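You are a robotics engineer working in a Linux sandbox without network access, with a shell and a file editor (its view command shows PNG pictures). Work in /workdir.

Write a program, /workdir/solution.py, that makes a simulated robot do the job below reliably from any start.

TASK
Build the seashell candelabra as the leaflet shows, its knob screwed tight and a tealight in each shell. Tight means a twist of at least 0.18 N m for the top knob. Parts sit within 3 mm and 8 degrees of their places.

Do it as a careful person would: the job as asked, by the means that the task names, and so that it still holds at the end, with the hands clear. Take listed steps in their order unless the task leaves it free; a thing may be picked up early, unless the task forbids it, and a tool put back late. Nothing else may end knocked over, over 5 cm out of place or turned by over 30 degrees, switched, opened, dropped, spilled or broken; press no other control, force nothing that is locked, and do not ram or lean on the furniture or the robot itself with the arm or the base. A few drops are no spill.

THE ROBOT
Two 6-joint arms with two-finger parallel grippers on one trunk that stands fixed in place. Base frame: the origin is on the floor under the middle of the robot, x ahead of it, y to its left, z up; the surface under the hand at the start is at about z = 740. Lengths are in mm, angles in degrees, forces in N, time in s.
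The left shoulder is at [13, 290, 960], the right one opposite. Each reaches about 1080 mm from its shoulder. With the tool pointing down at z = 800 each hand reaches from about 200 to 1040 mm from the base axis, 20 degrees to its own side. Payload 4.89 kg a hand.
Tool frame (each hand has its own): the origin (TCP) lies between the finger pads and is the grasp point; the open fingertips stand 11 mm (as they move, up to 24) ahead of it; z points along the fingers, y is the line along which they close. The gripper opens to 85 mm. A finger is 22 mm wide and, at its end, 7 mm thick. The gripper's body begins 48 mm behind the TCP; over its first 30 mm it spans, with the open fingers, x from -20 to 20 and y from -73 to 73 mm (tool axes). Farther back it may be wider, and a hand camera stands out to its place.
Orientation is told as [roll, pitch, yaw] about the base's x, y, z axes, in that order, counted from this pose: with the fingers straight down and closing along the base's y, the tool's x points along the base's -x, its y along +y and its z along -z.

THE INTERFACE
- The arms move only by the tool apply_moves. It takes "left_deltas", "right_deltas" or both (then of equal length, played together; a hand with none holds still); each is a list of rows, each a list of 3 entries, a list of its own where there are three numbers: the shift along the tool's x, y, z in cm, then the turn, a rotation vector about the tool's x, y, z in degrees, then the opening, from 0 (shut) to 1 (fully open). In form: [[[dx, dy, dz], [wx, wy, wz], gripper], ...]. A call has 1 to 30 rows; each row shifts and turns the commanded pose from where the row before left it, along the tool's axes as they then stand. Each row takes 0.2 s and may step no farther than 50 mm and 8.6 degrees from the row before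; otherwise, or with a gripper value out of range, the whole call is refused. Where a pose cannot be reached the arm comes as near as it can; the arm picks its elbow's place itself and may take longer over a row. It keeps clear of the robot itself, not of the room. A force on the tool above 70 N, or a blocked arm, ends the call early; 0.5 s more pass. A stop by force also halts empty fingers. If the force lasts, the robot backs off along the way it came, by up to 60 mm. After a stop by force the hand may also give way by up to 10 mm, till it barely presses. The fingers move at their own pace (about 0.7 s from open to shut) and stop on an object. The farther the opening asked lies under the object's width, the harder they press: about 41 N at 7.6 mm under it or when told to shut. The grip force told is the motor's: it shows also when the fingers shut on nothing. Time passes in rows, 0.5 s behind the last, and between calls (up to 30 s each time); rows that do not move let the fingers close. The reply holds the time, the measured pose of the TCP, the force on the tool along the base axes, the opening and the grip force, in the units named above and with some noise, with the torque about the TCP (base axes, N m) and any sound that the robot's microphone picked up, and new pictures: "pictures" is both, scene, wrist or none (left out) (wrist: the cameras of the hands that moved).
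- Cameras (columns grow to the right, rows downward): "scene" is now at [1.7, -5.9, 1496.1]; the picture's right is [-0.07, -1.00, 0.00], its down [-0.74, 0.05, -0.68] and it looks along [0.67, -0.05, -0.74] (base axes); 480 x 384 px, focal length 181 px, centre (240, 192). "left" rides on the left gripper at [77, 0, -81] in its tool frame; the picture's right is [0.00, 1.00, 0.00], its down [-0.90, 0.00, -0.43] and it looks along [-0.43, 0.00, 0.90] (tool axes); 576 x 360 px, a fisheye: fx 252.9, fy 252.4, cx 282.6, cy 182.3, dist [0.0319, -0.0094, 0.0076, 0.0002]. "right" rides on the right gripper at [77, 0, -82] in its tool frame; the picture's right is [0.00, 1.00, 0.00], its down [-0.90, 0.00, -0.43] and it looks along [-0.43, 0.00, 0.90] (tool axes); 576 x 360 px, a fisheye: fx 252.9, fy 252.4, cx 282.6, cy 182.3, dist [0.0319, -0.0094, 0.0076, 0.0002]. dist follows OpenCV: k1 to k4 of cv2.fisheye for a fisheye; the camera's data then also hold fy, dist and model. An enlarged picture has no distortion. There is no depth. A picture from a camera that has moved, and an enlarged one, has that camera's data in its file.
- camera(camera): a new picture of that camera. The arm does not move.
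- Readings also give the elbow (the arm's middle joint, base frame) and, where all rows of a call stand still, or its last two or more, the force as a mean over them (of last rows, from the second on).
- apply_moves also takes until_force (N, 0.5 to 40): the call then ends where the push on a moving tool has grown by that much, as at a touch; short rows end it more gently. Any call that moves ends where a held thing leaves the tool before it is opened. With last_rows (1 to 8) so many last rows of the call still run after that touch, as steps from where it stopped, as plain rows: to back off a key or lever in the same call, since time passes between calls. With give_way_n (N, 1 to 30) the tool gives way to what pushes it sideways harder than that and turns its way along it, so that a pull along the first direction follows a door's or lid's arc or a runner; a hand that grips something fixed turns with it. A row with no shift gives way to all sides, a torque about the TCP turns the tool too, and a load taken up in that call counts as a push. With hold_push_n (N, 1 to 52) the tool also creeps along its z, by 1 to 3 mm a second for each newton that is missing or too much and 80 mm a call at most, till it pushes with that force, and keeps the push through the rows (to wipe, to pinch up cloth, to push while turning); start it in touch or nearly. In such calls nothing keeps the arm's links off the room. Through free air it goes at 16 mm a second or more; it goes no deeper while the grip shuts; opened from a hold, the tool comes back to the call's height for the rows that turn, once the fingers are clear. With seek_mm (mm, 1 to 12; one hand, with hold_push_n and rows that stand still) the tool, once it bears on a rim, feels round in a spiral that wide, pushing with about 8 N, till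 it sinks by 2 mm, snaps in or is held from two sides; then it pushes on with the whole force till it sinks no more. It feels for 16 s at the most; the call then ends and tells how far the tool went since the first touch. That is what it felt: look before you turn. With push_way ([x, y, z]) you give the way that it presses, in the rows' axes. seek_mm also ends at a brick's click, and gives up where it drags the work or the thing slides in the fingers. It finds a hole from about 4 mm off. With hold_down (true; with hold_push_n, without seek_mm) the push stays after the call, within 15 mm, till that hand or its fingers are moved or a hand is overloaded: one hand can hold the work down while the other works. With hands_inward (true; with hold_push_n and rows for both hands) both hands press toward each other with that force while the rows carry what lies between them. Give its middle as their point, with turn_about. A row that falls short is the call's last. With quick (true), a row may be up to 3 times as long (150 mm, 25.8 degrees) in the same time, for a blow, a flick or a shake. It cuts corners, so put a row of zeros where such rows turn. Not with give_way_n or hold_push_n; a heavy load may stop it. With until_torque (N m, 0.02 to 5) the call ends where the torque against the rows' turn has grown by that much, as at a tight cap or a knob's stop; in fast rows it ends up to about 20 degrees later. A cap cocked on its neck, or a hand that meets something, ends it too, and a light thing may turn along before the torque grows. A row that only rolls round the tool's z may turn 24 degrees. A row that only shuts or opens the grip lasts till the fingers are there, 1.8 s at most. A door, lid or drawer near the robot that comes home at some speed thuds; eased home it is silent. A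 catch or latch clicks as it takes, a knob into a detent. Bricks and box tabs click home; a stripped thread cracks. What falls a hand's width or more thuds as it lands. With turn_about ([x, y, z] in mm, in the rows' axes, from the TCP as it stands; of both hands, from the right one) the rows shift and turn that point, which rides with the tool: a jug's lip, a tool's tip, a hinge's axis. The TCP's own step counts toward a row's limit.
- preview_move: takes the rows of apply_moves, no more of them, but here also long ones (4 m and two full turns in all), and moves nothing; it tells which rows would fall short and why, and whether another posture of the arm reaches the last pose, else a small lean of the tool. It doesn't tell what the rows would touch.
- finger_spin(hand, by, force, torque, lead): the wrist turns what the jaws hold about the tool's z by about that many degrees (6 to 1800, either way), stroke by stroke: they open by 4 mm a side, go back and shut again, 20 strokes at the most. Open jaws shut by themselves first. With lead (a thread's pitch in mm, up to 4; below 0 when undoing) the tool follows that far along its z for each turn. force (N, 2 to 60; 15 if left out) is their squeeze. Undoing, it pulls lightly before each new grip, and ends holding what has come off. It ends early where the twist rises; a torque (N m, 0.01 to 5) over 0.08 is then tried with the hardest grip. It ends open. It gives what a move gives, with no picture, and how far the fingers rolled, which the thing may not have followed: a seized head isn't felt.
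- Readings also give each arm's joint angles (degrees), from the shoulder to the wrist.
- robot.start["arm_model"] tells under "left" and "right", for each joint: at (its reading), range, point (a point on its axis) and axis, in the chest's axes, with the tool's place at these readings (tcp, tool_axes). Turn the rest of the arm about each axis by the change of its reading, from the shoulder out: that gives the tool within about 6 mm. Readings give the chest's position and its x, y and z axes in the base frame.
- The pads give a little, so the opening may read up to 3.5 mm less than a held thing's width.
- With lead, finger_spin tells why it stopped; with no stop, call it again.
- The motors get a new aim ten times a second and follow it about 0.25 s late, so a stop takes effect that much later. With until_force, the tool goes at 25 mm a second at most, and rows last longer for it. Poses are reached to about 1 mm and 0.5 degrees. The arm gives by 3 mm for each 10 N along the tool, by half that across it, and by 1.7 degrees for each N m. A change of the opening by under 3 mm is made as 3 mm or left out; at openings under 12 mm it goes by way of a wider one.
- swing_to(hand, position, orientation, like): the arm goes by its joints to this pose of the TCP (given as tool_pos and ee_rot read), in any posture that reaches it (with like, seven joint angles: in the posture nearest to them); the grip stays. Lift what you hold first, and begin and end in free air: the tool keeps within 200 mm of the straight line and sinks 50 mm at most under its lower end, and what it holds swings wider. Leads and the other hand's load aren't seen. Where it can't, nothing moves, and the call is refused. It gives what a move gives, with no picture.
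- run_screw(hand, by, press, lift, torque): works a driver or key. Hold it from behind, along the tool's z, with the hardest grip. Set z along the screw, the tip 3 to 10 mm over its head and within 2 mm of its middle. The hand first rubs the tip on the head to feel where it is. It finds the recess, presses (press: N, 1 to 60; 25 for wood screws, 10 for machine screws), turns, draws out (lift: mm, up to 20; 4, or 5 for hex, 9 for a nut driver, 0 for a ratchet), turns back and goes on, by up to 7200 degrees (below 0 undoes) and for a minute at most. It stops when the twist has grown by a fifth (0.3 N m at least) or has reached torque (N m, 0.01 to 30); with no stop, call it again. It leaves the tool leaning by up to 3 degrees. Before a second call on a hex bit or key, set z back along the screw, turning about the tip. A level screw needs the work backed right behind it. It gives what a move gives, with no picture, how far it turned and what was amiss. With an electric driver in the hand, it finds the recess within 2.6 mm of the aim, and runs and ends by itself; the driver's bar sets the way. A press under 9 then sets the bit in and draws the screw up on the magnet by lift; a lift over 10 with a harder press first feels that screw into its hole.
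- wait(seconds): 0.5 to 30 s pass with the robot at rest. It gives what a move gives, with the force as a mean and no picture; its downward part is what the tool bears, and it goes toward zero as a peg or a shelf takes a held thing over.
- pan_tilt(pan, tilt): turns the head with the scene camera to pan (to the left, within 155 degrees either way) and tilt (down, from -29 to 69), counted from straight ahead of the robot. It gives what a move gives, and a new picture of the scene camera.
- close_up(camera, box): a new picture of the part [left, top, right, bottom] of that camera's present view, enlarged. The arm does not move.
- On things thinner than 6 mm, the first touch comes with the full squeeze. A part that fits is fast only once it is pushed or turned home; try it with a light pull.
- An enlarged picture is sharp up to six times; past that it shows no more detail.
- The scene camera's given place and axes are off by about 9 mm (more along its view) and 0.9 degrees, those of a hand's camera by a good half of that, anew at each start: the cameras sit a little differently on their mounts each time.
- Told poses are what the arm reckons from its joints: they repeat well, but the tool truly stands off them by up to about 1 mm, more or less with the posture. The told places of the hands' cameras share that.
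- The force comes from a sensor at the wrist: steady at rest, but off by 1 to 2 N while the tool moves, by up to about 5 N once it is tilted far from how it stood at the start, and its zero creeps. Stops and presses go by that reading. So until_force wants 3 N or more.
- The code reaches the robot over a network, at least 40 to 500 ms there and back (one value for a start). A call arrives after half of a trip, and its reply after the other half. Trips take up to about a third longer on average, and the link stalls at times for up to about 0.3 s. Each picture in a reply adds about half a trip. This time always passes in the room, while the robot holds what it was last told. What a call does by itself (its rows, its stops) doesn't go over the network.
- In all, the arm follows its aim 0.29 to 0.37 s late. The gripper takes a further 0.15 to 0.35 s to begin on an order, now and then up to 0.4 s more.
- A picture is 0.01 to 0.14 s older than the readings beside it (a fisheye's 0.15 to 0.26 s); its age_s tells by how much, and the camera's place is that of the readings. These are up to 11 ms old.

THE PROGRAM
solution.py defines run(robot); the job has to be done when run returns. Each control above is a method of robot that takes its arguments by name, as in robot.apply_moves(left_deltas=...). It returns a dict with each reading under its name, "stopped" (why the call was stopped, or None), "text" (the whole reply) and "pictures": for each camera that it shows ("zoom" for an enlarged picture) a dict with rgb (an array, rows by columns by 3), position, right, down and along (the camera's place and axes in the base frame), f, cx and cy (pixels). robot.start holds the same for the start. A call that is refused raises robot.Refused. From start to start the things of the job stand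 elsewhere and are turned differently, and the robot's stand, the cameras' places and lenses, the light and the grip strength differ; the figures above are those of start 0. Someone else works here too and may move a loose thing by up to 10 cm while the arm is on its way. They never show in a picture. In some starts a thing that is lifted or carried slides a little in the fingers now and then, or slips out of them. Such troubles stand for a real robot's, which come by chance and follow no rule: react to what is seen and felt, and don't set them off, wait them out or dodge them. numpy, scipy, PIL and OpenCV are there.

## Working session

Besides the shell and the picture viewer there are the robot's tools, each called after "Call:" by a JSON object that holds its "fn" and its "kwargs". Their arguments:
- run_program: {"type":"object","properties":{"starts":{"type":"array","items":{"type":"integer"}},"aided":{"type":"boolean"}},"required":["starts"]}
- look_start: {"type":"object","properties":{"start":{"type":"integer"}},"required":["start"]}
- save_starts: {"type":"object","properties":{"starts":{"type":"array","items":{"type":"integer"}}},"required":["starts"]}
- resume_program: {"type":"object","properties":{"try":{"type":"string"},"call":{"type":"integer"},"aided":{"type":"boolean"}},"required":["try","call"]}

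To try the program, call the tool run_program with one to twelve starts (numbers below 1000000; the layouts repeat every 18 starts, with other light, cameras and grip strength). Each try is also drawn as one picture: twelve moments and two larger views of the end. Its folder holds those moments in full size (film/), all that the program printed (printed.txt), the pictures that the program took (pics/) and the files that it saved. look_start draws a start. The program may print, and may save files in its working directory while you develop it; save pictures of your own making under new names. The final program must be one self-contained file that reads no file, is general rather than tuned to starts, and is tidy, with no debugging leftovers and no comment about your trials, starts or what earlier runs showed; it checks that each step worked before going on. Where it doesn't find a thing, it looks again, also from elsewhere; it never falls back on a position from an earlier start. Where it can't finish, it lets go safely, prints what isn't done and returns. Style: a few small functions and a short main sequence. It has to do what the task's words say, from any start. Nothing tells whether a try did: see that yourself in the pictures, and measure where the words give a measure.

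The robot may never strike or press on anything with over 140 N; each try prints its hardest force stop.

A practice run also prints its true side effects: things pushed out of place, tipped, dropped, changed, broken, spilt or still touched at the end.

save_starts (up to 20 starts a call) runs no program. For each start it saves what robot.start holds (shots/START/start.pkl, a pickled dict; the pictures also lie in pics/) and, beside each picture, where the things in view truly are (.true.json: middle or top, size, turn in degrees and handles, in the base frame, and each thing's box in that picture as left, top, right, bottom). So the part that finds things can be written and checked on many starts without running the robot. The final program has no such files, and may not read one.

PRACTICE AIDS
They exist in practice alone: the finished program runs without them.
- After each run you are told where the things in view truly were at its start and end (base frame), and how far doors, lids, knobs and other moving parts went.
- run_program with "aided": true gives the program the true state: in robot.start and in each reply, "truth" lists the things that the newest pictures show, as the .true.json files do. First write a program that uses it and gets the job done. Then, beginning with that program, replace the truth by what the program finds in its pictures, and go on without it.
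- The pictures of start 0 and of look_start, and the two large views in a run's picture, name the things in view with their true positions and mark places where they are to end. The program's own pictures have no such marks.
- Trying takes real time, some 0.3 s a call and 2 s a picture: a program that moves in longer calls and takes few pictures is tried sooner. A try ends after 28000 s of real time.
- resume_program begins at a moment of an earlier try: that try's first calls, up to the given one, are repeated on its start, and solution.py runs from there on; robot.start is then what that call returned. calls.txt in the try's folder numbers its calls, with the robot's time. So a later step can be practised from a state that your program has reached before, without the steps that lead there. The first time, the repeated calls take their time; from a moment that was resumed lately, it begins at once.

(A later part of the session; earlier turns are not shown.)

Call:
{"fn": "run_program", "kwargs": {"starts": [0,1,2,3,4,5,6,7,8,9,10,11], "aided": true}}

```text
start 0: the program ran to its end; ended at 106 s after 78 calls; force stops 0; side effects: none; picture: runs/008_start0/film.png
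truly, at the start (base frame, mm): candelabra base middle [656.0, 6.0, 826.0], turned 0.0 degrees; spacer bead middle [556.0, 167.0, 750.0], turned -53.0 degrees; driftwood arm middle [857.0, -35.0, 751.0], turned -15.0 degrees; shell dish middle [1047.0, -491.0, 750.0], turned -57.0 degrees; tealight middle [706.0, -254.0, 748.0], turned 144.0 degrees; spacer bead middle [764.0, 431.0, 750.0], turned 131.0 degrees; driftwood arm middle [827.0, 213.0, 751.0], turned -109.0 degrees; shell dish middle [586.0, -157.0, 750.0], turned 52.0 degrees; tealight middle [770.0, -474.0, 748.0], turned -143.0 degrees; spacer bead middle [660.0, 215.0, 750.0], turned -68.0 degrees; driftwood arm middle [730.0, 321.0, 751.0], turned -161.0 degrees; shell dish middle [887.0, -446.0, 750.0], turned 94.0 degrees; spacer bead middle [838.0, 37.0, 750.0], turned 72.0 degrees; driftwood arm middle [893.0, 369.0, 751.0], turned 117.0 degrees; shell dish middle [777.0, -132.0, 750.0], turned 124.0 degrees; tealight middle [772.0, -345.0, 748.0], turned 12.0 degrees
truly, at the end (base frame, mm): candelabra base middle [656.0, 6.0, 826.0], turned 0.0 degrees; spacer bead middle [556.0, 167.0, 750.0], turned -53.0 degrees; driftwood arm middle [857.0, -35.0, 751.0], turned -15.0 degrees; shell dish middle [1047.0, -491.0, 750.0], turned -57.0 degrees; tealight middle [706.0, -254.0, 748.0], turned 144.0 degrees; spacer bead middle [764.0, 431.0, 750.0], turned 131.0 degrees; driftwood arm middle [827.0, 213.0, 751.0], turned -109.0 degrees; shell dish middle [586.0, -157.0, 750.0], turned 52.0 degrees; tealight middle [770.0, -474.0, 748.0], turned -143.0 degrees; spacer bead middle [660.0, 215.0, 750.0], turned -68.0 degrees; driftwood arm middle [730.0, 321.0, 751.0], turned -161.0 degrees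; shell dish middle [887.0, -446.0, 750.0], turned 94.0 degrees; tealight middle [854.0, -123.0, 748.0], turned -102.0 degrees; spacer bead middle [838.0, 37.0, 750.0], turned 72.0 degrees; driftwood arm middle [893.0, 369.0, 751.0], turned 117.0 degrees; shell dish middle [777.0, -132.0, 750.0], turned 124.0 degrees

start 1: the program ran to its end; ended at 91 s after 71 calls; force stops 0; side effects: none; picture: runs/008_start1/film.png
truly, at the start (base frame, mm): candelabra base middle [678.0, -26.0, 826.0], turned -177.0 degrees; spacer bead middle [736.0, 147.0, 750.0], turned -111.0 degrees; driftwood arm middle [417.0, 314.0, 751.0], turned 8.0 degrees; shell dish middle [460.0, -233.0, 750.0], turned -78.0 degrees; tealight middle [754.0, -375.0, 748.0], turned 78.0 degrees; spacer bead middle [528.0, 341.0, 750.0], turned -11.0 degrees; driftwood arm middle [584.0, 225.0, 751.0], turned 174.0 degrees; shell dish middle [862.0, -301.0, 750.0], turned -24.0 degrees; tealight middle [603.0, -440.0, 748.0], turned -90.0 degrees; spacer bead middle [514.0, 143.0, 750.0], turned 158.0 degrees; driftwood arm middle [759.0, 348.0, 751.0], turned 110.0 degrees; shell dish middle [589.0, -287.0, 750.0], turned -48.0 degrees; tealight middle [728.0, -178.0, 748.0], turned -99.0 degrees; spacer bead middle [713.0, 448.0, 750.0], turned 21.0 degrees; driftwood arm middle [928.0, 336.0, 751.0], turned 41.0 degrees; shell dish middle [509.0, -51.0, 750.0], turned 163.0 degrees
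truly, at the end (base frame, mm): candelabra base middle [678.0, -26.0, 826.0], turned -177.0 degrees; spacer bead middle [736.0, 147.0, 750.0], turned -111.0 degrees; driftwood arm middle [417.0, 314.0, 751.0], turned 8.0 degrees; shell dish middle [460.0, -233.0, 750.0], turned -78.0 degrees; tealight middle [754.0, -375.0, 748.0], turned 78.0 degrees; spacer bead middle [528.0, 341.0, 750.0], turned -11.0 degrees; driftwood arm middle [584.0, 225.0, 751.0], turned 174.0 degrees; shell dish middle [862.0, -301.0, 750.0], turned -24.0 degrees; tealight middle [603.0, -440.0, 748.0], turned -90.0 degrees; spacer bead middle [514.0, 143.0, 750.0], turned 158.0 degrees; driftwood arm middle [759.0, 348.0, 751.0], turned 110.0 degrees; shell dish middle [589.0, -287.0, 750.0], turned -48.0 degrees; tealight middle [728.0, -178.0, 748.0], turned -99.0 degrees; spacer bead middle [713.0, 448.0, 750.0], turned 21.0 degrees; driftwood arm middle [928.0, 336.0, 751.0], turned 41.0 degrees; shell dish middle [509.0, -51.0, 750.0], turned 163.0 degrees

start 2: the program ran to its end; ended at 82 s after 64 calls; force stops 0; side effects: none; picture: runs/008_start2/film.png
truly, at the start (base frame, mm): candelabra base middle [553.0, -87.0, 826.0], turned -96.0 degrees; spacer bead middle [590.0, 208.0, 750.0], turned 94.0 degrees; driftwood arm middle [465.0, 92.0, 751.0], turned 53.0 degrees; shell dish middle [637.0, -400.0, 750.0], turned 136.0 degrees; tealight middle [881.0, -480.0, 748.0], turned 44.0 degrees; spacer bead middle [836.0, 115.0, 750.0], turned -128.0 degrees; driftwood arm middle [600.0, 85.0, 751.0], turned -84.0 degrees; shell dish middle [730.0, -76.0, 750.0], turned -141.0 degrees; tealight middle [469.0, -483.0, 748.0], turned 151.0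 degrees; spacer bead middle [425.0, 227.0, 750.0], turned 13.0 degrees; driftwood arm middle [710.0, 145.0, 751.0], turned 90.0 degrees; shell dish middle [766.0, -399.0, 750.0], turned -148.0 degrees; tealight middle [671.0, -186.0, 748.0], turned -96.0 degrees; spacer bead middle [635.0, 365.0, 750.0], turned -27.0 degrees; driftwood arm middle [936.0, 228.0, 751.0], turned -51.0 degrees; shell dish middle [747.0, -189.0, 750.0], turned 180.0 degrees
truly, at the end (base frame, mm): candelabra base middle [553.0, -87.0, 826.0], turned -96.0 degrees; spacer bead middle [590.0, 208.0, 750.0], turned 94.0 degrees; driftwood arm middle [465.0, 92.0, 751.0], turned 53.0 degrees; shell dish middle [637.0, -400.0, 750.0], turned 136.0 degrees; tealight middle [881.0, -480.0, 748.0], turned 44.0 degrees; spacer bead middle [836.0, 115.0, 750.0], turned -128.0 degrees; driftwood arm middle [600.0, 85.0, 751.0], turned -84.0 degrees; shell dish middle [730.0, -76.0, 750.0], turned -141.0 degrees; tealight middle [469.0, -483.0, 748.0], turned 151.0 degrees; spacer bead middle [425.0, 227.0, 750.0], turned 13.0 degrees; driftwood arm middle [710.0, 145.0, 751.0], turned 90.0 degrees; shell dish middle [766.0, -399.0, 750.0], turned -148.0 degrees; tealight middle [671.0, -186.0, 748.0], turned -96.0 degrees; spacer bead middle [635.0, 365.0, 750.0], turned -27.0 degrees; driftwood arm middle [936.0, 228.0, 751.0], turned -51.0 degrees; shell dish middle [747.0, -189.0, 750.0], turned 180.0 degrees

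start 3: the program ran to its end; ended at 103 s after 71 calls; force stops 0; side effects: none; picture: runs/008_start3/film.png
truly, at the start (base frame, mm): candelabra base middle [860.0, 11.0, 826.0], turned -17.0 degrees; spacer bead middle [752.0, 170.0, 750.0], turned -77.0 degrees; driftwood arm middle [779.0, 274.0, 751.0], turned 120.0 degrees; shell dish middle [874.0, -320.0, 750.0], turned 16.0 degrees; tealight middle [600.0, -115.0, 748.0], turned 122.0 degrees; spacer bead middle [653.0, 360.0, 750.0], turned 51.0 degrees; driftwood arm middle [672.0, 247.0, 751.0], turned 118.0 degrees; shell dish middle [701.0, 37.0, 750.0], turned 86.0 degrees; tealight middle [888.0, -181.0, 748.0], turned 41.0 degrees; spacer bead middle [1070.0, 232.0, 750.0], turned 28.0 degrees; driftwood arm middle [925.0, 450.0, 751.0], turned 89.0 degrees; shell dish middle [962.0, -391.0, 750.0], turned 10.0 degrees; tealight middle [671.0, -174.0, 748.0], turned 17.0 degrees; spacer bead middle [758.0, 393.0, 750.0], turned -49.0 degrees; driftwood arm middle [904.0, 300.0, 751.0], turned 76.0 degrees; shell dish middle [860.0, -415.0, 750.0], turned 38.0 degrees
truly, at the end (base frame, mm): candelabra base middle [860.0, 11.0, 826.0], turned -17.0 degrees; spacer bead middle [752.0, 170.0, 750.0], turned -77.0 degrees; driftwood arm middle [779.0, 274.0, 751.0], turned 120.0 degrees; shell dish middle [874.0, -320.0, 750.0], turned 16.0 degrees; tealight middle [600.0, -115.0, 748.0], turned 122.0 degrees; spacer bead middle [653.0, 360.0, 750.0], turned 51.0 degrees; driftwood arm middle [672.0, 247.0, 751.0], turned 118.0 degrees; shell dish middle [701.0, 37.0, 750.0], turned 86.0 degrees; tealight middle [888.0, -181.0, 748.0], turned 41.0 degrees;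 spacer bead middle [1070.0, 232.0, 750.0], turned 28.0 degrees; driftwood arm middle [925.0, 450.0, 751.0], turned 89.0 degrees; shell dish middle [962.0, -391.0, 750.0], turned 10.0 degrees; tealight middle [671.0, -174.0, 748.0], turned 17.0 degrees; spacer bead middle [758.0, 393.0, 750.0], turned -49.0 degrees; driftwood arm middle [904.0, 300.0, 751.0], turned 76.0 degrees; shell dish middle [860.0, -415.0, 750.0], turned 38.0 degrees

start 4: the program ran to its end; ended at 78 s after 64 calls; force stops 0; side effects: none; picture: runs/008_start4/film.png
truly, at the start (base frame, mm): candelabra base middle [616.0, -110.0, 826.0], turned -90.0 degrees; spacer bead middle [405.0, 199.0, 750.0], turned 142.0 degrees; driftwood arm middle [398.0, -99.0, 751.0], turned -128.0 degrees; shell dish middle [708.0, -236.0, 750.0], turned -106.0 degrees; tealight middle [765.0, -450.0, 748.0], turned -126.0 degrees; spacer bead middle [496.0, 333.0, 750.0], turned 52.0 degrees; driftwood arm middle [582.0, 61.0, 751.0], turned 71.0 degrees; shell dish middle [524.0, -399.0, 750.0], turned -154.0 degrees; tealight middle [559.0, -299.0, 748.0], turned 97.0 degrees; spacer bead middle [712.0, 7.0, 750.0], turned -172.0 degrees; driftwood arm middle [837.0, 186.0, 751.0], turned 148.0 degrees; shell dish middle [645.0, -383.0, 750.0], turned 18.0 degrees; tealight middle [724.0, -335.0, 748.0], turned 88.0 degrees; spacer bead middle [451.0, 138.0, 750.0], turned -15.0 degrees; driftwood arm middle [778.0, 327.0, 751.0], turned 17.0 degrees; shell dish middle [601.0, -507.0, 750.0], turned 42.0 degrees
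truly, at the end (base frame, mm): candelabra base middle [616.0, -110.0, 826.0], turned -90.0 degrees; spacer bead middle [405.0, 199.0, 750.0], turned 142.0 degrees; driftwood arm middle [398.0, -99.0, 751.0], turned -128.0 degrees; shell dish middle [708.0, -236.0, 750.0], turned -106.0 degrees; tealight middle [765.0, -450.0, 748.0], turned -126.0 degrees; spacer bead middle [496.0, 333.0, 750.0], turned 52.0 degrees; driftwood arm middle [582.0, 61.0, 751.0], turned 71.0 degrees; shell dish middle [524.0, -399.0, 750.0], turned -154.0 degrees; tealight middle [559.0, -299.0, 748.0], turned 97.0 degrees; spacer bead middle [712.0, 7.0, 750.0], turned -172.0 degrees; driftwood arm middle [837.0, 186.0, 751.0], turned 148.0 degrees; shell dish middle [645.0, -383.0, 750.0], turned 18.0 degrees; tealight middle [724.0, -335.0, 748.0], turned 88.0 degrees; spacer bead middle [451.0, 138.0, 750.0], turned -15.0 degrees; driftwood arm middle [778.0, 327.0, 751.0], turned 17.0 degrees; shell dish middle [601.0, -507.0, 750.0], turned 42.0 degrees

start 5: the program ran to its end; ended at 92 s after 64 calls; force stops 0; side effects: none; picture: runs/008_start5/film.png
truly, at the start (base frame, mm): candelabra base middle [835.0, 29.0, 826.0], turned -6.0 degrees; spacer bead middle [867.0, 167.0, 750.0], turned -118.0 degrees; driftwood arm middle [655.0, 192.0, 751.0], turned 158.0 degrees; shell dish middle [921.0, -167.0, 750.0], turned -73.0 degrees; tealight middle [771.0, -408.0, 748.0], turned 63.0 degrees; spacer bead middle [636.0, -45.0, 750.0], turned 149.0 degrees; driftwood arm middle [811.0, 262.0, 751.0], turned -157.0 degrees; shell dish middle [883.0, -286.0, 750.0], turned 2.0 degrees; tealight middle [690.0, -396.0, 748.0], turned -54.0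 degrees; spacer bead middle [748.0, 366.0, 750.0], turned 51.0 degrees; driftwood arm middle [869.0, 405.0, 751.0], turned 160.0 degrees; shell dish middle [653.0, -144.0, 750.0], turned -85.0 degrees; tealight middle [692.0, -487.0, 748.0], turned 49.0 degrees; spacer bead middle [1018.0, 385.0, 750.0], turned -5.0 degrees; driftwood arm middle [1008.0, 225.0, 751.0], turned -134.0 degrees; shell dish middle [705.0, -258.0, 750.0], turned -58.0 degrees
truly, at the end (base frame, mm): candelabra base middle [835.0, 29.0, 826.0], turned -6.0 degrees; spacer bead middle [867.0, 167.0, 750.0], turned -118.0 degrees; driftwood arm middle [655.0, 192.0, 751.0], turned 158.0 degrees; shell dish middle [921.0, -167.0, 750.0], turned -73.0 degrees; tealight middle [771.0, -408.0, 748.0], turned 63.0 degrees; spacer bead middle [636.0, -45.0, 750.0], turned 149.0 degrees; driftwood arm middle [811.0, 262.0, 751.0], turned -157.0 degrees; shell dish middle [883.0, -286.0, 750.0], turned 2.0 degrees; tealight middle [690.0, -396.0, 748.0], turned -54.0 degrees; spacer bead middle [748.0, 366.0, 750.0], turned 51.0 degrees; driftwood arm middle [869.0, 405.0, 751.0], turned 160.0 degrees; shell dish middle [653.0, -144.0, 750.0], turned -85.0 degrees; tealight middle [692.0, -487.0, 748.0], turned 49.0 degrees; spacer bead middle [1018.0, 385.0, 750.0], turned -5.0 degrees; driftwood arm middle [1008.0, 225.0, 751.0], turned -134.0 degrees; shell dish middle [705.0, -258.0, 750.0], turned -58.0 degrees

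start 6: the program ran to its end; ended at 120 s after 78 calls; force stops 0; side effects: none; picture: runs/008_start6/film.png
truly, at the start (base frame, mm): candelabra base middle [635.0, -25.0, 826.0], turned -96.0 degrees; spacer bead middle [834.0, 212.0, 750.0], turned 7.0 degrees; driftwood arm middle [652.0, 314.0, 751.0], turned 58.0 degrees; shell dish middle [550.0, -221.0, 750.0], turned 88.0 degrees; tealight middle [694.0, -518.0, 748.0], turned 90.0 degrees; spacer bead middle [736.0, 295.0, 750.0], turned 122.0 degrees; driftwood arm middle [1042.0, 362.0, 751.0], turned -1.0 degrees; shell dish middle [803.0, -321.0, 750.0], turned 146.0 degrees; tealight middle [705.0, -184.0, 748.0], turned -22.0 degrees; spacer bead middle [802.0, 295.0, 750.0], turned 74.0 degrees; driftwood arm middle [600.0, 200.0, 751.0], turned 167.0 degrees; shell dish middle [642.0, -421.0, 750.0], turned 8.0 degrees; tealight middle [789.0, -479.0, 748.0], turned 169.0 degrees; spacer bead middle [572.0, 265.0, 750.0], turned 121.0 degrees; driftwood arm middle [805.0, 69.0, 751.0], turned 77.0 degrees; shell dish middle [837.0, -220.0, 750.0], turned -12.0 degrees
truly, at the end (base frame, mm): candelabra base middle [635.0, -25.0, 826.0], turned -96.0 degrees; spacer bead middle [834.0, 212.0, 750.0], turned 7.0 degrees; driftwood arm middle [652.0, 314.0, 751.0], turned 58.0 degrees; shell dish middle [550.0, -221.0, 750.0], turned 88.0 degrees; tealight middle [694.0, -518.0, 748.0], turned 90.0 degrees; spacer bead middle [736.0, 295.0, 750.0], turned 122.0 degrees; driftwood arm middle [1042.0, 362.0, 751.0], turned -1.0 degrees; shell dish middle [803.0, -321.0, 750.0], turned 146.0 degrees; tealight middle [705.0, -184.0, 748.0], turned -22.0 degrees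; spacer bead middle [802.0, 295.0, 750.0], turned 74.0 degrees; driftwood arm middle [600.0, 200.0, 751.0], turned 167.0 degrees; shell dish middle [642.0, -421.0, 750.0], turned 8.0 degrees; tealight middle [789.0, -479.0, 748.0], turned 169.0 degrees; spacer bead middle [572.0, 265.0, 750.0], turned 121.0 degrees; driftwood arm middle [805.0, 69.0, 751.0], turned 77.0 degrees; shell dish middle [837.0, -220.0, 750.0], turned -12.0 degrees

start 7: the program ran to its end; ended at 86 s after 71 calls; force stops 0; side effects: none; picture: runs/008_start7/film.png
truly, at the start (base frame, mm): candelabra base middle [394.0, -36.0, 826.0], turned 91.0 degrees; spacer bead middle [601.0, 203.0, 750.0], turned -52.0 degrees; driftwood arm middle [705.0, 203.0, 751.0], turned 63.0 degrees; shell dish middle [408.0, -179.0, 750.0], turned -100.0 degrees; tealight middle [869.0, -455.0, 748.0], turned 82.0 degrees; spacer bead middle [731.0, 401.0, 750.0], turned -39.0 degrees; driftwood arm middle [560.0, 331.0, 751.0], turned 140.0 degrees; shell dish middle [729.0, -410.0, 750.0], turned 175.0 degrees; tealight middle [549.0, -474.0, 748.0], turned -152.0 degrees; spacer bead middle [627.0, 88.0, 750.0], turned 46.0 degrees; driftwood arm middle [669.0, -104.0, 751.0], turned -47.0 degrees; shell dish middle [915.0, -334.0, 750.0], turned -179.0 degrees; tealight middle [559.0, -240.0, 748.0], turned -170.0 degrees; spacer bead middle [523.0, 119.0, 750.0], turned -109.0 degrees; driftwood arm middle [724.0, 326.0, 751.0], turned -11.0 degrees; shell dish middle [435.0, -313.0, 750.0], turned 154.0 degrees
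truly, at the end (base frame, mm): candelabra base middle [394.0, -36.0, 826.0], turned 91.0 degrees; spacer bead middle [601.0, 203.0, 750.0], turned -52.0 degrees; driftwood arm middle [705.0, 203.0, 751.0], turned 63.0 degrees; shell dish middle [408.0, -179.0, 750.0], turned -100.0 degrees; tealight middle [869.0, -455.0, 748.0], turned 82.0 degrees; spacer bead middle [731.0, 401.0, 750.0], turned -39.0 degrees; driftwood arm middle [560.0, 331.0, 751.0], turned 140.0 degrees; shell dish middle [729.0, -410.0, 750.0], turned 175.0 degrees; tealight middle [549.0, -474.0, 748.0], turned -152.0 degrees; spacer bead middle [627.0, 88.0, 750.0], turned 46.0 degrees; driftwood arm middle [669.0, -104.0, 751.0], turned -47.0 degrees; shell dish middle [915.0, -334.0, 750.0], turned -179.0 degrees; tealight middle [559.0, -240.0, 748.0], turned -170.0 degrees; spacer bead middle [523.0, 119.0, 750.0], turned -109.0 degrees; driftwood arm middle [724.0, 326.0, 751.0], turned -11.0 degrees; shell dish middle [435.0, -313.0, 750.0], turned 154.0 degrees

start 8: the program ran to its end; ended at 108 s after 78 calls; force stops 0; side effects: none; picture: runs/008_start8/film.png
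truly, at the start (base frame, mm): candelabra base middle [605.0, -13.0, 826.0], turned -87.0 degrees; spacer bead middle [548.0, 111.0, 750.0], turned 70.0 degrees; driftwood arm middle [469.0, 94.0, 751.0], turned 79.0 degrees; shell dish middle [465.0, -46.0, 750.0], turned 110.0 degrees; tealight middle [697.0, -358.0, 748.0], turned -51.0 degrees; spacer bead middle [779.0, 302.0, 750.0], turned -55.0 degrees; driftwood arm middle [625.0, 250.0, 751.0], turned -152.0 degrees; shell dish middle [679.0, -203.0, 750.0], turned -82.0 degrees; tealight middle [827.0, -275.0, 748.0], turned 135.0 degrees; spacer bead middle [487.0, 246.0, 750.0], turned 40.0 degrees; driftwood arm middle [786.0, 243.0, 751.0], turned -6.0 degrees; shell dish middle [551.0, -183.0, 750.0], turned 56.0 degrees; tealight middle [930.0, -428.0, 748.0], turned -148.0 degrees; spacer bead middle [572.0, 422.0, 750.0], turned -19.0 degrees; driftwood arm middle [882.0, 342.0, 751.0], turned -169.0 degrees; shell dish middle [488.0, -272.0, 750.0], turned -87.0 degrees
truly, at the end (base frame, mm): candelabra base middle [605.0, -13.0, 826.0], turned -87.0 degrees; spacer bead middle [548.0, 111.0, 750.0], turned 70.0 degrees; driftwood arm middle [469.0, 94.0, 751.0], turned 79.0 degrees; shell dish middle [465.0, -46.0, 750.0], turned 110.0 degrees; tealight middle [697.0, -358.0, 748.0], turned -51.0 degrees; spacer bead middle [779.0, 302.0, 750.0], turned -55.0 degrees; driftwood arm middle [625.0, 250.0, 751.0], turned -152.0 degrees; shell dish middle [679.0, -203.0, 750.0], turned -82.0 degrees; tealight middle [827.0, -275.0, 748.0], turned 135.0 degrees; spacer bead middle [487.0, 246.0, 750.0], turned 40.0 degrees; driftwood arm middle [786.0, 243.0, 751.0], turned -6.0 degrees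; shell dish middle [551.0, -183.0, 750.0], turned 56.0 degrees; tealight middle [930.0, -428.0, 748.0], turned -148.0 degrees; spacer bead middle [572.0, 422.0, 750.0], turned -19.0 degrees; driftwood arm middle [882.0, 342.0, 751.0], turned -169.0 degrees; shell dish middle [488.0, -272.0, 750.0], turned -87.0 degrees

start 9: the program ran to its end; ended at 94 s after 78 calls; force stops 0; side effects: none; picture: runs/008_start9/film.png
truly, at the start (base frame, mm): candelabra base middle [654.0, -16.0, 826.0], turned 176.0 degrees; spacer bead middle [664.0, 379.0, 750.0], turned 32.0 degrees; driftwood arm middle [416.0, 190.0, 751.0], turned 79.0 degrees; shell dish middle [723.0, -186.0, 750.0], turned -16.0 degrees; tealight middle [495.0, -148.0, 748.0], turned -9.0 degrees; spacer bead middle [598.0, 296.0, 750.0], turned -68.0 degrees; driftwood arm middle [552.0, 201.0, 751.0], turned 91.0 degrees; shell dish middle [469.0, 74.0, 750.0], turned 173.0 degrees; tealight middle [616.0, -424.0, 748.0], turned 132.0 degrees; spacer bead middle [538.0, 108.0, 750.0], turned 163.0 degrees; driftwood arm middle [843.0, 285.0, 751.0], turned 112.0 degrees; shell dish middle [449.0, -320.0, 750.0], turned -151.0 degrees; tealight middle [611.0, -338.0, 748.0], turned -106.0 degrees; spacer bead middle [714.0, 206.0, 750.0], turned -131.0 degrees; driftwood arm middle [744.0, 118.0, 751.0], turned -22.0 degrees; shell dish middle [470.0, -18.0, 750.0], turned -130.0 degrees
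truly, at the end (base frame, mm): candelabra base middle [654.0, -16.0, 826.0], turned 176.0 degrees; spacer bead middle [664.0, 379.0, 750.0], turned 32.0 degrees; driftwood arm middle [416.0, 190.0, 751.0], turned 79.0 degrees; shell dish middle [723.0, -186.0, 750.0], turned -16.0 degrees; tealight middle [495.0, -148.0, 748.0], turned -9.0 degrees; spacer bead middle [598.0, 296.0, 750.0], turned -68.0 degrees; driftwood arm middle [552.0, 201.0, 751.0], turned 91.0 degrees; shell dish middle [469.0, 74.0, 750.0], turned 173.0 degrees; tealight middle [616.0, -424.0, 748.0], turned 132.0 degrees; spacer bead middle [538.0, 108.0, 750.0], turned 163.0 degrees; driftwood arm middle [843.0, 285.0, 751.0], turned 112.0 degrees; shell dish middle [449.0, -320.0, 750.0], turned -151.0 degrees; tealight middle [611.0, -338.0, 748.0], turned -106.0 degrees; spacer bead middle [714.0, 206.0, 750.0], turned -131.0 degrees; driftwood arm middle [744.0, 118.0, 751.0], turned -22.0 degrees; shell dish middle [470.0, -18.0, 750.0], turned -130.0 degrees

start 10: the program ran to its end; ended at 88 s after 50 calls; force stops 0; side effects: none; picture: runs/008_start10/film.png
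truly, at the start (base frame, mm): candelabra base middle [726.0, -73.0, 826.0], turned 78.0 degrees; spacer bead middle [848.0, 13.0, 750.0], turned 97.0 degrees; driftwood arm middle [646.0, 362.0, 751.0], turned -104.0 degrees; shell dish middle [967.0, -351.0, 750.0], turned 141.0 degrees; tealight middle [604.0, -438.0, 748.0], turned -57.0 degrees; spacer bead middle [922.0, 357.0, 750.0], turned 137.0 degrees; driftwood arm middle [818.0, 138.0, 751.0], turned 51.0 degrees; shell dish middle [635.0, -236.0, 750.0], turned 40.0 degrees; tealight middle [687.0, -440.0, 748.0], turned 174.0 degrees; driftwood arm middle [642.0, 214.0, 751.0], turned -19.0 degrees; shell dish middle [740.0, -234.0, 750.0], turned 9.0 degrees; tealight middle [866.0, -519.0, 748.0], turned -3.0 degrees; spacer bead middle [900.0, 270.0, 750.0], turned 81.0 degrees; driftwood arm middle [817.0, 340.0, 751.0], turned -60.0 degrees; shell dish middle [776.0, -347.0, 750.0], turned 149.0 degrees; tealight middle [812.0, -430.0, 748.0], turned 174.0 degrees
truly, at the end (base frame, mm): candelabra base middle [726.0, -73.0, 826.0], turned 78.0 degrees; spacer bead middle [848.0, 13.0, 750.0], turned 97.0 degrees; driftwood arm middle [646.0, 362.0, 751.0], turned -104.0 degrees; shell dish middle [967.0, -351.0, 750.0], turned 141.0 degrees; tealight middle [604.0, -438.0, 748.0], turned -57.0 degrees; spacer bead middle [922.0, 357.0, 750.0], turned 137.0 degrees; driftwood arm middle [818.0, 138.0, 751.0], turned 51.0 degrees; shell dish middle [635.0, -236.0, 750.0], turned 40.0 degrees; tealight middle [687.0, -440.0, 748.0], turned 174.0 degrees; driftwood arm middle [642.0, 214.0, 751.0], turned -19.0 degrees; shell dish middle [740.0, -234.0, 750.0], turned 9.0 degrees; tealight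 middle [866.0, -519.0, 748.0], turned -3.0 degrees; spacer bead middle [900.0, 270.0, 750.0], turned 81.0 degrees; driftwood arm middle [817.0, 340.0, 751.0], turned -60.0 degrees; shell dish middle [776.0, -347.0, 750.0], turned 149.0 degrees; tealight middle [812.0, -430.0, 748.0], turned 174.0 degrees

start 11: the program ran to its end; ended at 92 s after 71 calls; force stops 0; side effects: none; picture: runs/008_start11/film.png
truly, at the start (base frame, mm): candelabra base middle [790.0, 55.0, 826.0], turned -23.0 degrees; spacer bead middle [558.0, 295.0, 750.0], turned -11.0 degrees; driftwood arm middle [997.0, 294.0, 751.0], turned -97.0 degrees; shell dish middle [864.0, -115.0, 750.0], turned -67.0 degrees; tealight middle [703.0, -386.0, 748.0], turned 123.0 degrees; spacer bead middle [631.0, 354.0, 750.0], turned -174.0 degrees; driftwood arm middle [709.0, 284.0, 751.0], turned -159.0 degrees; shell dish middle [487.0, -263.0, 750.0], turned 63.0 degrees; tealight middle [788.0, -227.0, 748.0], turned 139.0 degrees; spacer bead middle [751.0, 209.0, 750.0], turned -151.0 degrees; driftwood arm middle [869.0, 256.0, 751.0], turned -82.0 degrees; shell dish middle [502.0, -79.0, 750.0], turned -163.0 degrees; tealight middle [701.0, -220.0, 748.0], turned -32.0 degrees; spacer bead middle [793.0, 367.0, 750.0], turned 30.0 degrees; driftwood arm middle [627.0, 136.0, 751.0], turned -123.0 degrees; shell dish middle [680.0, -98.0, 750.0], turned 78.0 degrees
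truly, at the end (base frame, mm): candelabra base middle [790.0, 55.0, 826.0], turned -23.0 degrees; spacer bead middle [558.0, 295.0, 750.0], turned -11.0 degrees; driftwood arm middle [997.0, 294.0, 751.0], turned -97.0 degrees; shell dish middle [864.0, -115.0, 750.0], turned -67.0 degrees; tealight middle [703.0, -386.0, 748.0], turned 123.0 degrees; spacer bead middle [631.0, 354.0, 750.0], turned -174.0 degrees; driftwood arm middle [709.0, 284.0, 751.0], turned -159.0 degrees; shell dish middle [487.0, -263.0, 750.0], turned 63.0 degrees; tealight middle [788.0, -227.0, 748.0], turned 139.0 degrees; spacer bead middle [751.0, 209.0, 750.0], turned -151.0 degrees; driftwood arm middle [869.0, 256.0, 751.0], turned -82.0 degrees; shell dish middle [502.0, -79.0, 750.0], turned -163.0 degrees; tealight middle [701.0, -220.0, 748.0], turned -32.0 degrees; spacer bead middle [793.0, 367.0, 750.0], turned 30.0 degrees; driftwood arm middle [627.0, 136.0, 751.0], turned -123.0 degrees; shell dish middle [680.0, -98.0, 750.0], turned 78.0 degrees
```

Call:
{"fn": "run_program", "kwargs": {"starts": [12,13,14,15,16,17], "aided": true}}

```text
start 12: the program ran to its end; ended at 107 s after 78 calls; force stops 0; side effects: none; picture: runs/009_start12/film.png
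truly, at the start (base frame, mm): candelabra base middle [742.0, -121.0, 826.0], turned 164.0 degrees; spacer bead middle [701.0, 488.0, 750.0], turned -11.0 degrees; driftwood arm middle [514.0, 145.0, 751.0], turned -23.0 degrees; shell dish middle [621.0, -321.0, 750.0], turned 82.0 degrees; tealight middle [611.0, -499.0, 748.0], turned -65.0 degrees; spacer bead middle [771.0, 212.0, 750.0], turned 179.0 degrees; driftwood arm middle [557.0, 298.0, 751.0], turned -134.0 degrees; shell dish middle [467.0, -56.0, 750.0], turned -55.0 degrees; tealight middle [659.0, -436.0, 748.0], turned -94.0 degrees; spacer bead middle [709.0, 235.0, 750.0], turned 155.0 degrees; driftwood arm middle [755.0, 307.0, 751.0], turned -168.0 degrees; shell dish middle [588.0, 51.0, 750.0], turned 113.0 degrees; tealight middle [797.0, -342.0, 748.0], turned -145.0 degrees; spacer bead middle [900.0, 258.0, 750.0], turned 163.0 degrees; driftwood arm middle [938.0, 360.0, 751.0], turned -49.0 degrees; shell dish middle [981.0, -280.0, 750.0], turned -80.0 degrees
truly, at the end (base frame, mm): candelabra base middle [742.0, -121.0, 826.0], turned 164.0 degrees; spacer bead middle [701.0, 488.0, 750.0], turned -11.0 degrees; driftwood arm middle [514.0, 145.0, 751.0], turned -23.0 degrees; shell dish middle [621.0, -321.0, 750.0], turned 82.0 degrees; tealight middle [611.0, -499.0, 748.0], turned -65.0 degrees; spacer bead middle [771.0, 212.0, 750.0], turned 179.0 degrees; driftwood arm middle [557.0, 298.0, 751.0], turned -134.0 degrees; shell dish middle [467.0, -56.0, 750.0], turned -55.0 degrees; tealight middle [659.0, -436.0, 748.0], turned -94.0 degrees; spacer bead middle [709.0, 235.0, 750.0], turned 155.0 degrees; driftwood arm middle [755.0, 307.0, 751.0], turned -168.0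 degrees; shell dish middle [588.0, 51.0, 750.0], turned 113.0 degrees; tealight middle [797.0, -342.0, 748.0], turned -145.0 degrees; spacer bead middle [900.0, 258.0, 750.0], turned 163.0 degrees; driftwood arm middle [938.0, 360.0, 751.0], turned -49.0 degrees; shell dish middle [981.0, -280.0, 750.0], turned -80.0 degrees

start 13: the program ran to its end; ended at 93 s after 64 calls; force stops 0; side effects: none; picture: runs/009_start13/film.png
truly, at the start (base frame, mm): candelabra base middle [807.0, -14.0, 826.0], turned 75.0 degrees; spacer bead middle [745.0, 195.0, 750.0], turned -129.0 degrees; driftwood arm middle [642.0, 139.0, 751.0], turned -79.0 degrees; shell dish middle [813.0, -205.0, 750.0], turned -92.0 degrees; tealight middle [1011.0, -291.0, 748.0], turned 10.0 degrees; spacer bead middle [879.0, 340.0, 750.0], turned 75.0 degrees; driftwood arm middle [605.0, 317.0, 751.0], turned -161.0 degrees; shell dish middle [713.0, -225.0, 750.0], turned -132.0 degrees; tealight middle [876.0, -498.0, 748.0], turned -20.0 degrees; spacer bead middle [821.0, 500.0, 750.0], turned -115.0 degrees; driftwood arm middle [827.0, 353.0, 751.0], turned -89.0 degrees; shell dish middle [1041.0, -398.0, 750.0], turned 51.0 degrees; tealight middle [628.0, -40.0, 748.0], turned -112.0 degrees; spacer bead middle [718.0, 424.0, 750.0], turned -4.0 degrees; driftwood arm middle [881.0, 226.0, 751.0], turned -96.0 degrees; shell dish middle [821.0, -344.0, 750.0], turned 1.0 degrees
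truly, at the end (base frame, mm): candelabra base middle [807.0, -14.0, 826.0], turned 75.0 degrees; spacer bead middle [745.0, 195.0, 750.0], turned -129.0 degrees; driftwood arm middle [642.0, 139.0, 751.0], turned -79.0 degrees; shell dish middle [813.0, -205.0, 750.0], turned -92.0 degrees; tealight middle [1011.0, -291.0, 748.0], turned 10.0 degrees; spacer bead middle [879.0, 340.0, 750.0], turned 75.0 degrees; driftwood arm middle [605.0, 317.0, 751.0], turned -161.0 degrees; shell dish middle [713.0, -225.0, 750.0], turned -132.0 degrees; tealight middle [876.0, -498.0, 748.0], turned -20.0 degrees; spacer bead middle [821.0, 500.0, 750.0], turned -115.0 degrees; driftwood arm middle [827.0, 353.0, 751.0], turned -89.0 degrees; shell dish middle [1041.0, -398.0, 750.0], turned 51.0 degrees; tealight middle [628.0, -40.0, 748.0], turned -112.0 degrees; spacer bead middle [718.0, 424.0, 750.0], turned -4.0 degrees; driftwood arm middle [881.0, 226.0, 751.0], turned -96.0 degrees; shell dish middle [821.0, -344.0, 750.0], turned 1.0 degrees

start 14: the program ran to its end; ended at 86 s after 64 calls; force stops 0; side effects: none; picture: runs/009_start14/film.png
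truly, at the start (base frame, mm): candelabra base middle [783.0, -1.0, 826.0], turned -91.0 degrees; spacer bead middle [737.0, 235.0, 750.0], turned 50.0 degrees; driftwood arm middle [931.0, 383.0, 751.0], turned -3.0 degrees; shell dish middle [799.0, -153.0, 750.0], turned 20.0 degrees; tealight middle [545.0, -223.0, 748.0], turned -106.0 degrees; spacer bead middle [695.0, 298.0, 750.0], turned 50.0 degrees; driftwood arm middle [564.0, 134.0, 751.0], turned 159.0 degrees; shell dish middle [538.0, -20.0, 750.0], turned -134.0 degrees; tealight middle [666.0, -103.0, 748.0], turned 135.0 degrees; spacer bead middle [547.0, 258.0, 750.0], turned 147.0 degrees; driftwood arm middle [709.0, 393.0, 751.0], turned 42.0 degrees; shell dish middle [963.0, -314.0, 750.0], turned 116.0 degrees; tealight middle [871.0, -366.0, 748.0], turned -66.0 degrees; spacer bead middle [857.0, 290.0, 750.0], turned 21.0 degrees; driftwood arm middle [933.0, 489.0, 751.0], turned 15.0 degrees; shell dish middle [735.0, -337.0, 750.0], turned -98.0 degrees
truly, at the end (base frame, mm): candelabra base middle [783.0, -1.0, 826.0], turned -91.0 degrees; spacer bead middle [737.0, 235.0, 750.0], turned 50.0 degrees; driftwood arm middle [931.0, 383.0, 751.0], turned -3.0 degrees; shell dish middle [799.0, -153.0, 750.0], turned 20.0 degrees; tealight middle [545.0, -223.0, 748.0], turned -106.0 degrees; spacer bead middle [695.0, 298.0, 750.0], turned 50.0 degrees; driftwood arm middle [564.0, 134.0, 751.0], turned 159.0 degrees; shell dish middle [538.0, -20.0, 750.0], turned -134.0 degrees; tealight middle [666.0, -103.0, 748.0], turned 135.0 degrees; spacer bead middle [547.0, 258.0, 750.0], turned 147.0 degrees; driftwood arm middle [709.0, 393.0, 751.0], turned 42.0 degrees;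 shell dish middle [963.0, -314.0, 750.0], turned 116.0 degrees; tealight middle [871.0, -366.0, 748.0], turned -66.0 degrees; spacer bead middle [857.0, 290.0, 750.0], turned 21.0 degrees; driftwood arm middle [933.0, 489.0, 751.0], turned 15.0 degrees; shell dish middle [735.0, -337.0, 750.0], turned -98.0 degrees

start 15: the program ran to its end; ended at 115 s after 71 calls; force stops 0; side effects: none; picture: runs/009_start15/film.png
truly, at the start (base frame, mm): candelabra base middle [582.0, -100.0, 826.0], turned 81.0 degrees; spacer bead middle [836.0, 297.0, 750.0], turned 20.0 degrees; driftwood arm middle [709.0, 43.0, 751.0], turned -13.0 degrees; shell dish middle [788.0, -40.0, 750.0], turned 88.0 degrees; tealight middle [725.0, -308.0, 748.0], turned -23.0 degrees; spacer bead middle [877.0, 493.0, 750.0], turned -13.0 degrees; driftwood arm middle [740.0, 243.0, 751.0], turned 14.0 degrees; shell dish middle [633.0, -270.0, 750.0], turned -163.0 degrees; tealight middle [681.0, -384.0, 748.0], turned -141.0 degrees; spacer bead middle [438.0, 93.0, 750.0], turned -104.0 degrees; driftwood arm middle [704.0, 379.0, 751.0], turned -113.0 degrees; shell dish middle [803.0, -164.0, 750.0], turned -11.0 degrees; tealight middle [774.0, -463.0, 748.0], turned 152.0 degrees; spacer bead middle [833.0, 365.0, 750.0], turned 1.0 degrees; driftwood arm middle [934.0, 272.0, 751.0], turned 52.0 degrees; shell dish middle [504.0, -454.0, 750.0], turned -26.0 degrees
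truly, at the end (base frame, mm): candelabra base middle [582.0, -100.0, 826.0], turned 81.0 degrees; spacer bead middle [836.0, 297.0, 750.0], turned 20.0 degrees; driftwood arm middle [709.0, 43.0, 751.0], turned -13.0 degrees; shell dish middle [788.0, -40.0, 750.0], turned 88.0 degrees; tealight middle [725.0, -308.0, 748.0], turned -23.0 degrees; spacer bead middle [877.0, 493.0, 750.0], turned -13.0 degrees; driftwood arm middle [740.0, 243.0, 751.0], turned 14.0 degrees; shell dish middle [633.0, -270.0, 750.0], turned -163.0 degrees; tealight middle [681.0, -384.0, 748.0], turned -141.0 degrees; spacer bead middle [438.0, 93.0, 750.0], turned -104.0 degrees; driftwood arm middle [704.0, 379.0, 751.0], turned -113.0 degrees; shell dish middle [803.0, -164.0, 750.0], turned -11.0 degrees; tealight middle [774.0, -463.0, 748.0], turned 152.0 degrees; spacer bead middle [833.0, 365.0, 750.0], turned 1.0 degrees; driftwood arm middle [934.0, 272.0, 751.0], turned 52.0 degrees; shell dish middle [504.0, -454.0, 750.0], turned -26.0 degrees

start 16: the program ran to its end; ended at 103 s after 78 calls; force stops 0; side effects: none; picture: runs/009_start16/film.png
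truly, at the start (base frame, mm): candelabra base middle [462.0, -15.0, 826.0], turned 108.0 degrees; spacer bead middle [659.0, 395.0, 750.0], turned -21.0 degrees; driftwood arm middle [656.0, 150.0, 751.0], turned 8.0 degrees; shell dish middle [372.0, -191.0, 750.0], turned -123.0 degrees; tealight middle [535.0, -404.0, 748.0], turned -33.0 degrees; spacer bead middle [593.0, 207.0, 750.0], turned -172.0 degrees; driftwood arm middle [490.0, 435.0, 751.0], turned 34.0 degrees; shell dish middle [469.0, -201.0, 750.0], turned -10.0 degrees; tealight middle [677.0, -153.0, 748.0], turned 159.0 degrees; driftwood arm middle [720.0, 303.0, 751.0], turned -131.0 degrees; shell dish middle [630.0, -285.0, 750.0], turned -120.0 degrees; tealight middle [725.0, -461.0, 748.0], turned 86.0 degrees; spacer bead middle [626.0, 95.0, 750.0], turned -1.0 degrees; driftwood arm middle [471.0, 143.0, 751.0], turned -145.0 degrees; shell dish middle [725.0, -378.0, 750.0], turned -151.0 degrees; tealight middle [349.0, -395.0, 748.0], turned -170.0 degrees
truly, at the end (base frame, mm): candelabra base middle [462.0, -15.0, 826.0], turned 108.0 degrees; spacer bead middle [659.0, 395.0, 750.0], turned -21.0 degrees; driftwood arm middle [656.0, 150.0, 751.0], turned 8.0 degrees; shell dish middle [372.0, -191.0, 750.0], turned -123.0 degrees; tealight middle [535.0, -404.0, 748.0], turned -33.0 degrees; spacer bead middle [593.0, 207.0, 750.0], turned -172.0 degrees; driftwood arm middle [490.0, 435.0, 751.0], turned 34.0 degrees; shell dish middle [469.0, -201.0, 750.0], turned -10.0 degrees; tealight middle [677.0, -153.0, 748.0], turned 159.0 degrees; driftwood arm middle [720.0, 303.0, 751.0], turned -131.0 degrees; shell dish middle [630.0, -285.0, 750.0], turned -120.0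 degrees; tealight middle [725.0, -461.0, 748.0], turned 86.0 degrees; spacer bead middle [626.0, 95.0, 750.0], turned -1.0 degrees; driftwood arm middle [471.0, 143.0, 751.0], turned -145.0 degrees; shell dish middle [725.0, -378.0, 750.0], turned -151.0 degrees; tealight middle [349.0, -395.0, 748.0], turned -170.0 degrees

start 17: the program ran to its end; ended at 116 s after 78 calls; force stops 0; side effects: none; picture: runs/009_start17/film.png
truly, at the start (base frame, mm): candelabra base middle [744.0, -27.0, 826.0], turned -83.0 degrees; spacer bead middle [838.0, 410.0, 750.0], turned 113.0 degrees; driftwood arm middle [690.0, 167.0, 751.0], turned -21.0 degrees; shell dish middle [553.0, -235.0, 750.0], turned 170.0 degrees; tealight middle [674.0, -380.0, 748.0], turned 44.0 degrees; spacer bead middle [644.0, 465.0, 750.0], turned 109.0 degrees; driftwood arm middle [444.0, 103.0, 751.0], turned -133.0 degrees; shell dish middle [761.0, -359.0, 750.0], turned 131.0 degrees; tealight middle [463.0, -260.0, 748.0], turned 125.0 degrees; spacer bead middle [911.0, 301.0, 750.0], turned -159.0 degrees; driftwood arm middle [582.0, 264.0, 751.0], turned -6.0 degrees; shell dish middle [899.0, -323.0, 750.0], turned 61.0 degrees; tealight middle [625.0, -245.0, 748.0], turned -23.0 degrees; spacer bead middle [734.0, 275.0, 750.0], turned 126.0 degrees; driftwood arm middle [584.0, 42.0, 751.0], turned 167.0 degrees; shell dish middle [593.0, -34.0, 750.0], turned -84.0 degrees
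truly, at the end (base frame, mm): candelabra base middle [744.0, -27.0, 826.0], turned -83.0 degrees; spacer bead middle [838.0, 410.0, 750.0], turned 113.0 degrees; driftwood arm middle [690.0, 167.0, 751.0], turned -21.0 degrees; shell dish middle [553.0, -235.0, 750.0], turned 170.0 degrees; tealight middle [674.0, -380.0, 748.0], turned 44.0 degrees; spacer bead middle [644.0, 465.0, 750.0], turned 109.0 degrees; driftwood arm middle [444.0, 103.0, 751.0], turned -133.0 degrees; shell dish middle [761.0, -359.0, 750.0], turned 131.0 degrees; tealight middle [463.0, -260.0, 748.0], turned 125.0 degrees; spacer bead middle [911.0, 301.0, 750.0], turned -159.0 degrees; driftwood arm middle [582.0, 264.0, 751.0], turned -6.0 degrees; shell dish middle [899.0, -323.0, 750.0], turned 61.0 degrees; tealight middle [625.0, -245.0, 748.0], turned -23.0 degrees; spacer bead middle [734.0, 275.0, 750.0], turned 126.0 degrees; driftwood arm middle [584.0, 42.0, 751.0], turned 167.0 degrees; shell dish middle [593.0, -34.0, 750.0], turned -84.0 degrees
```

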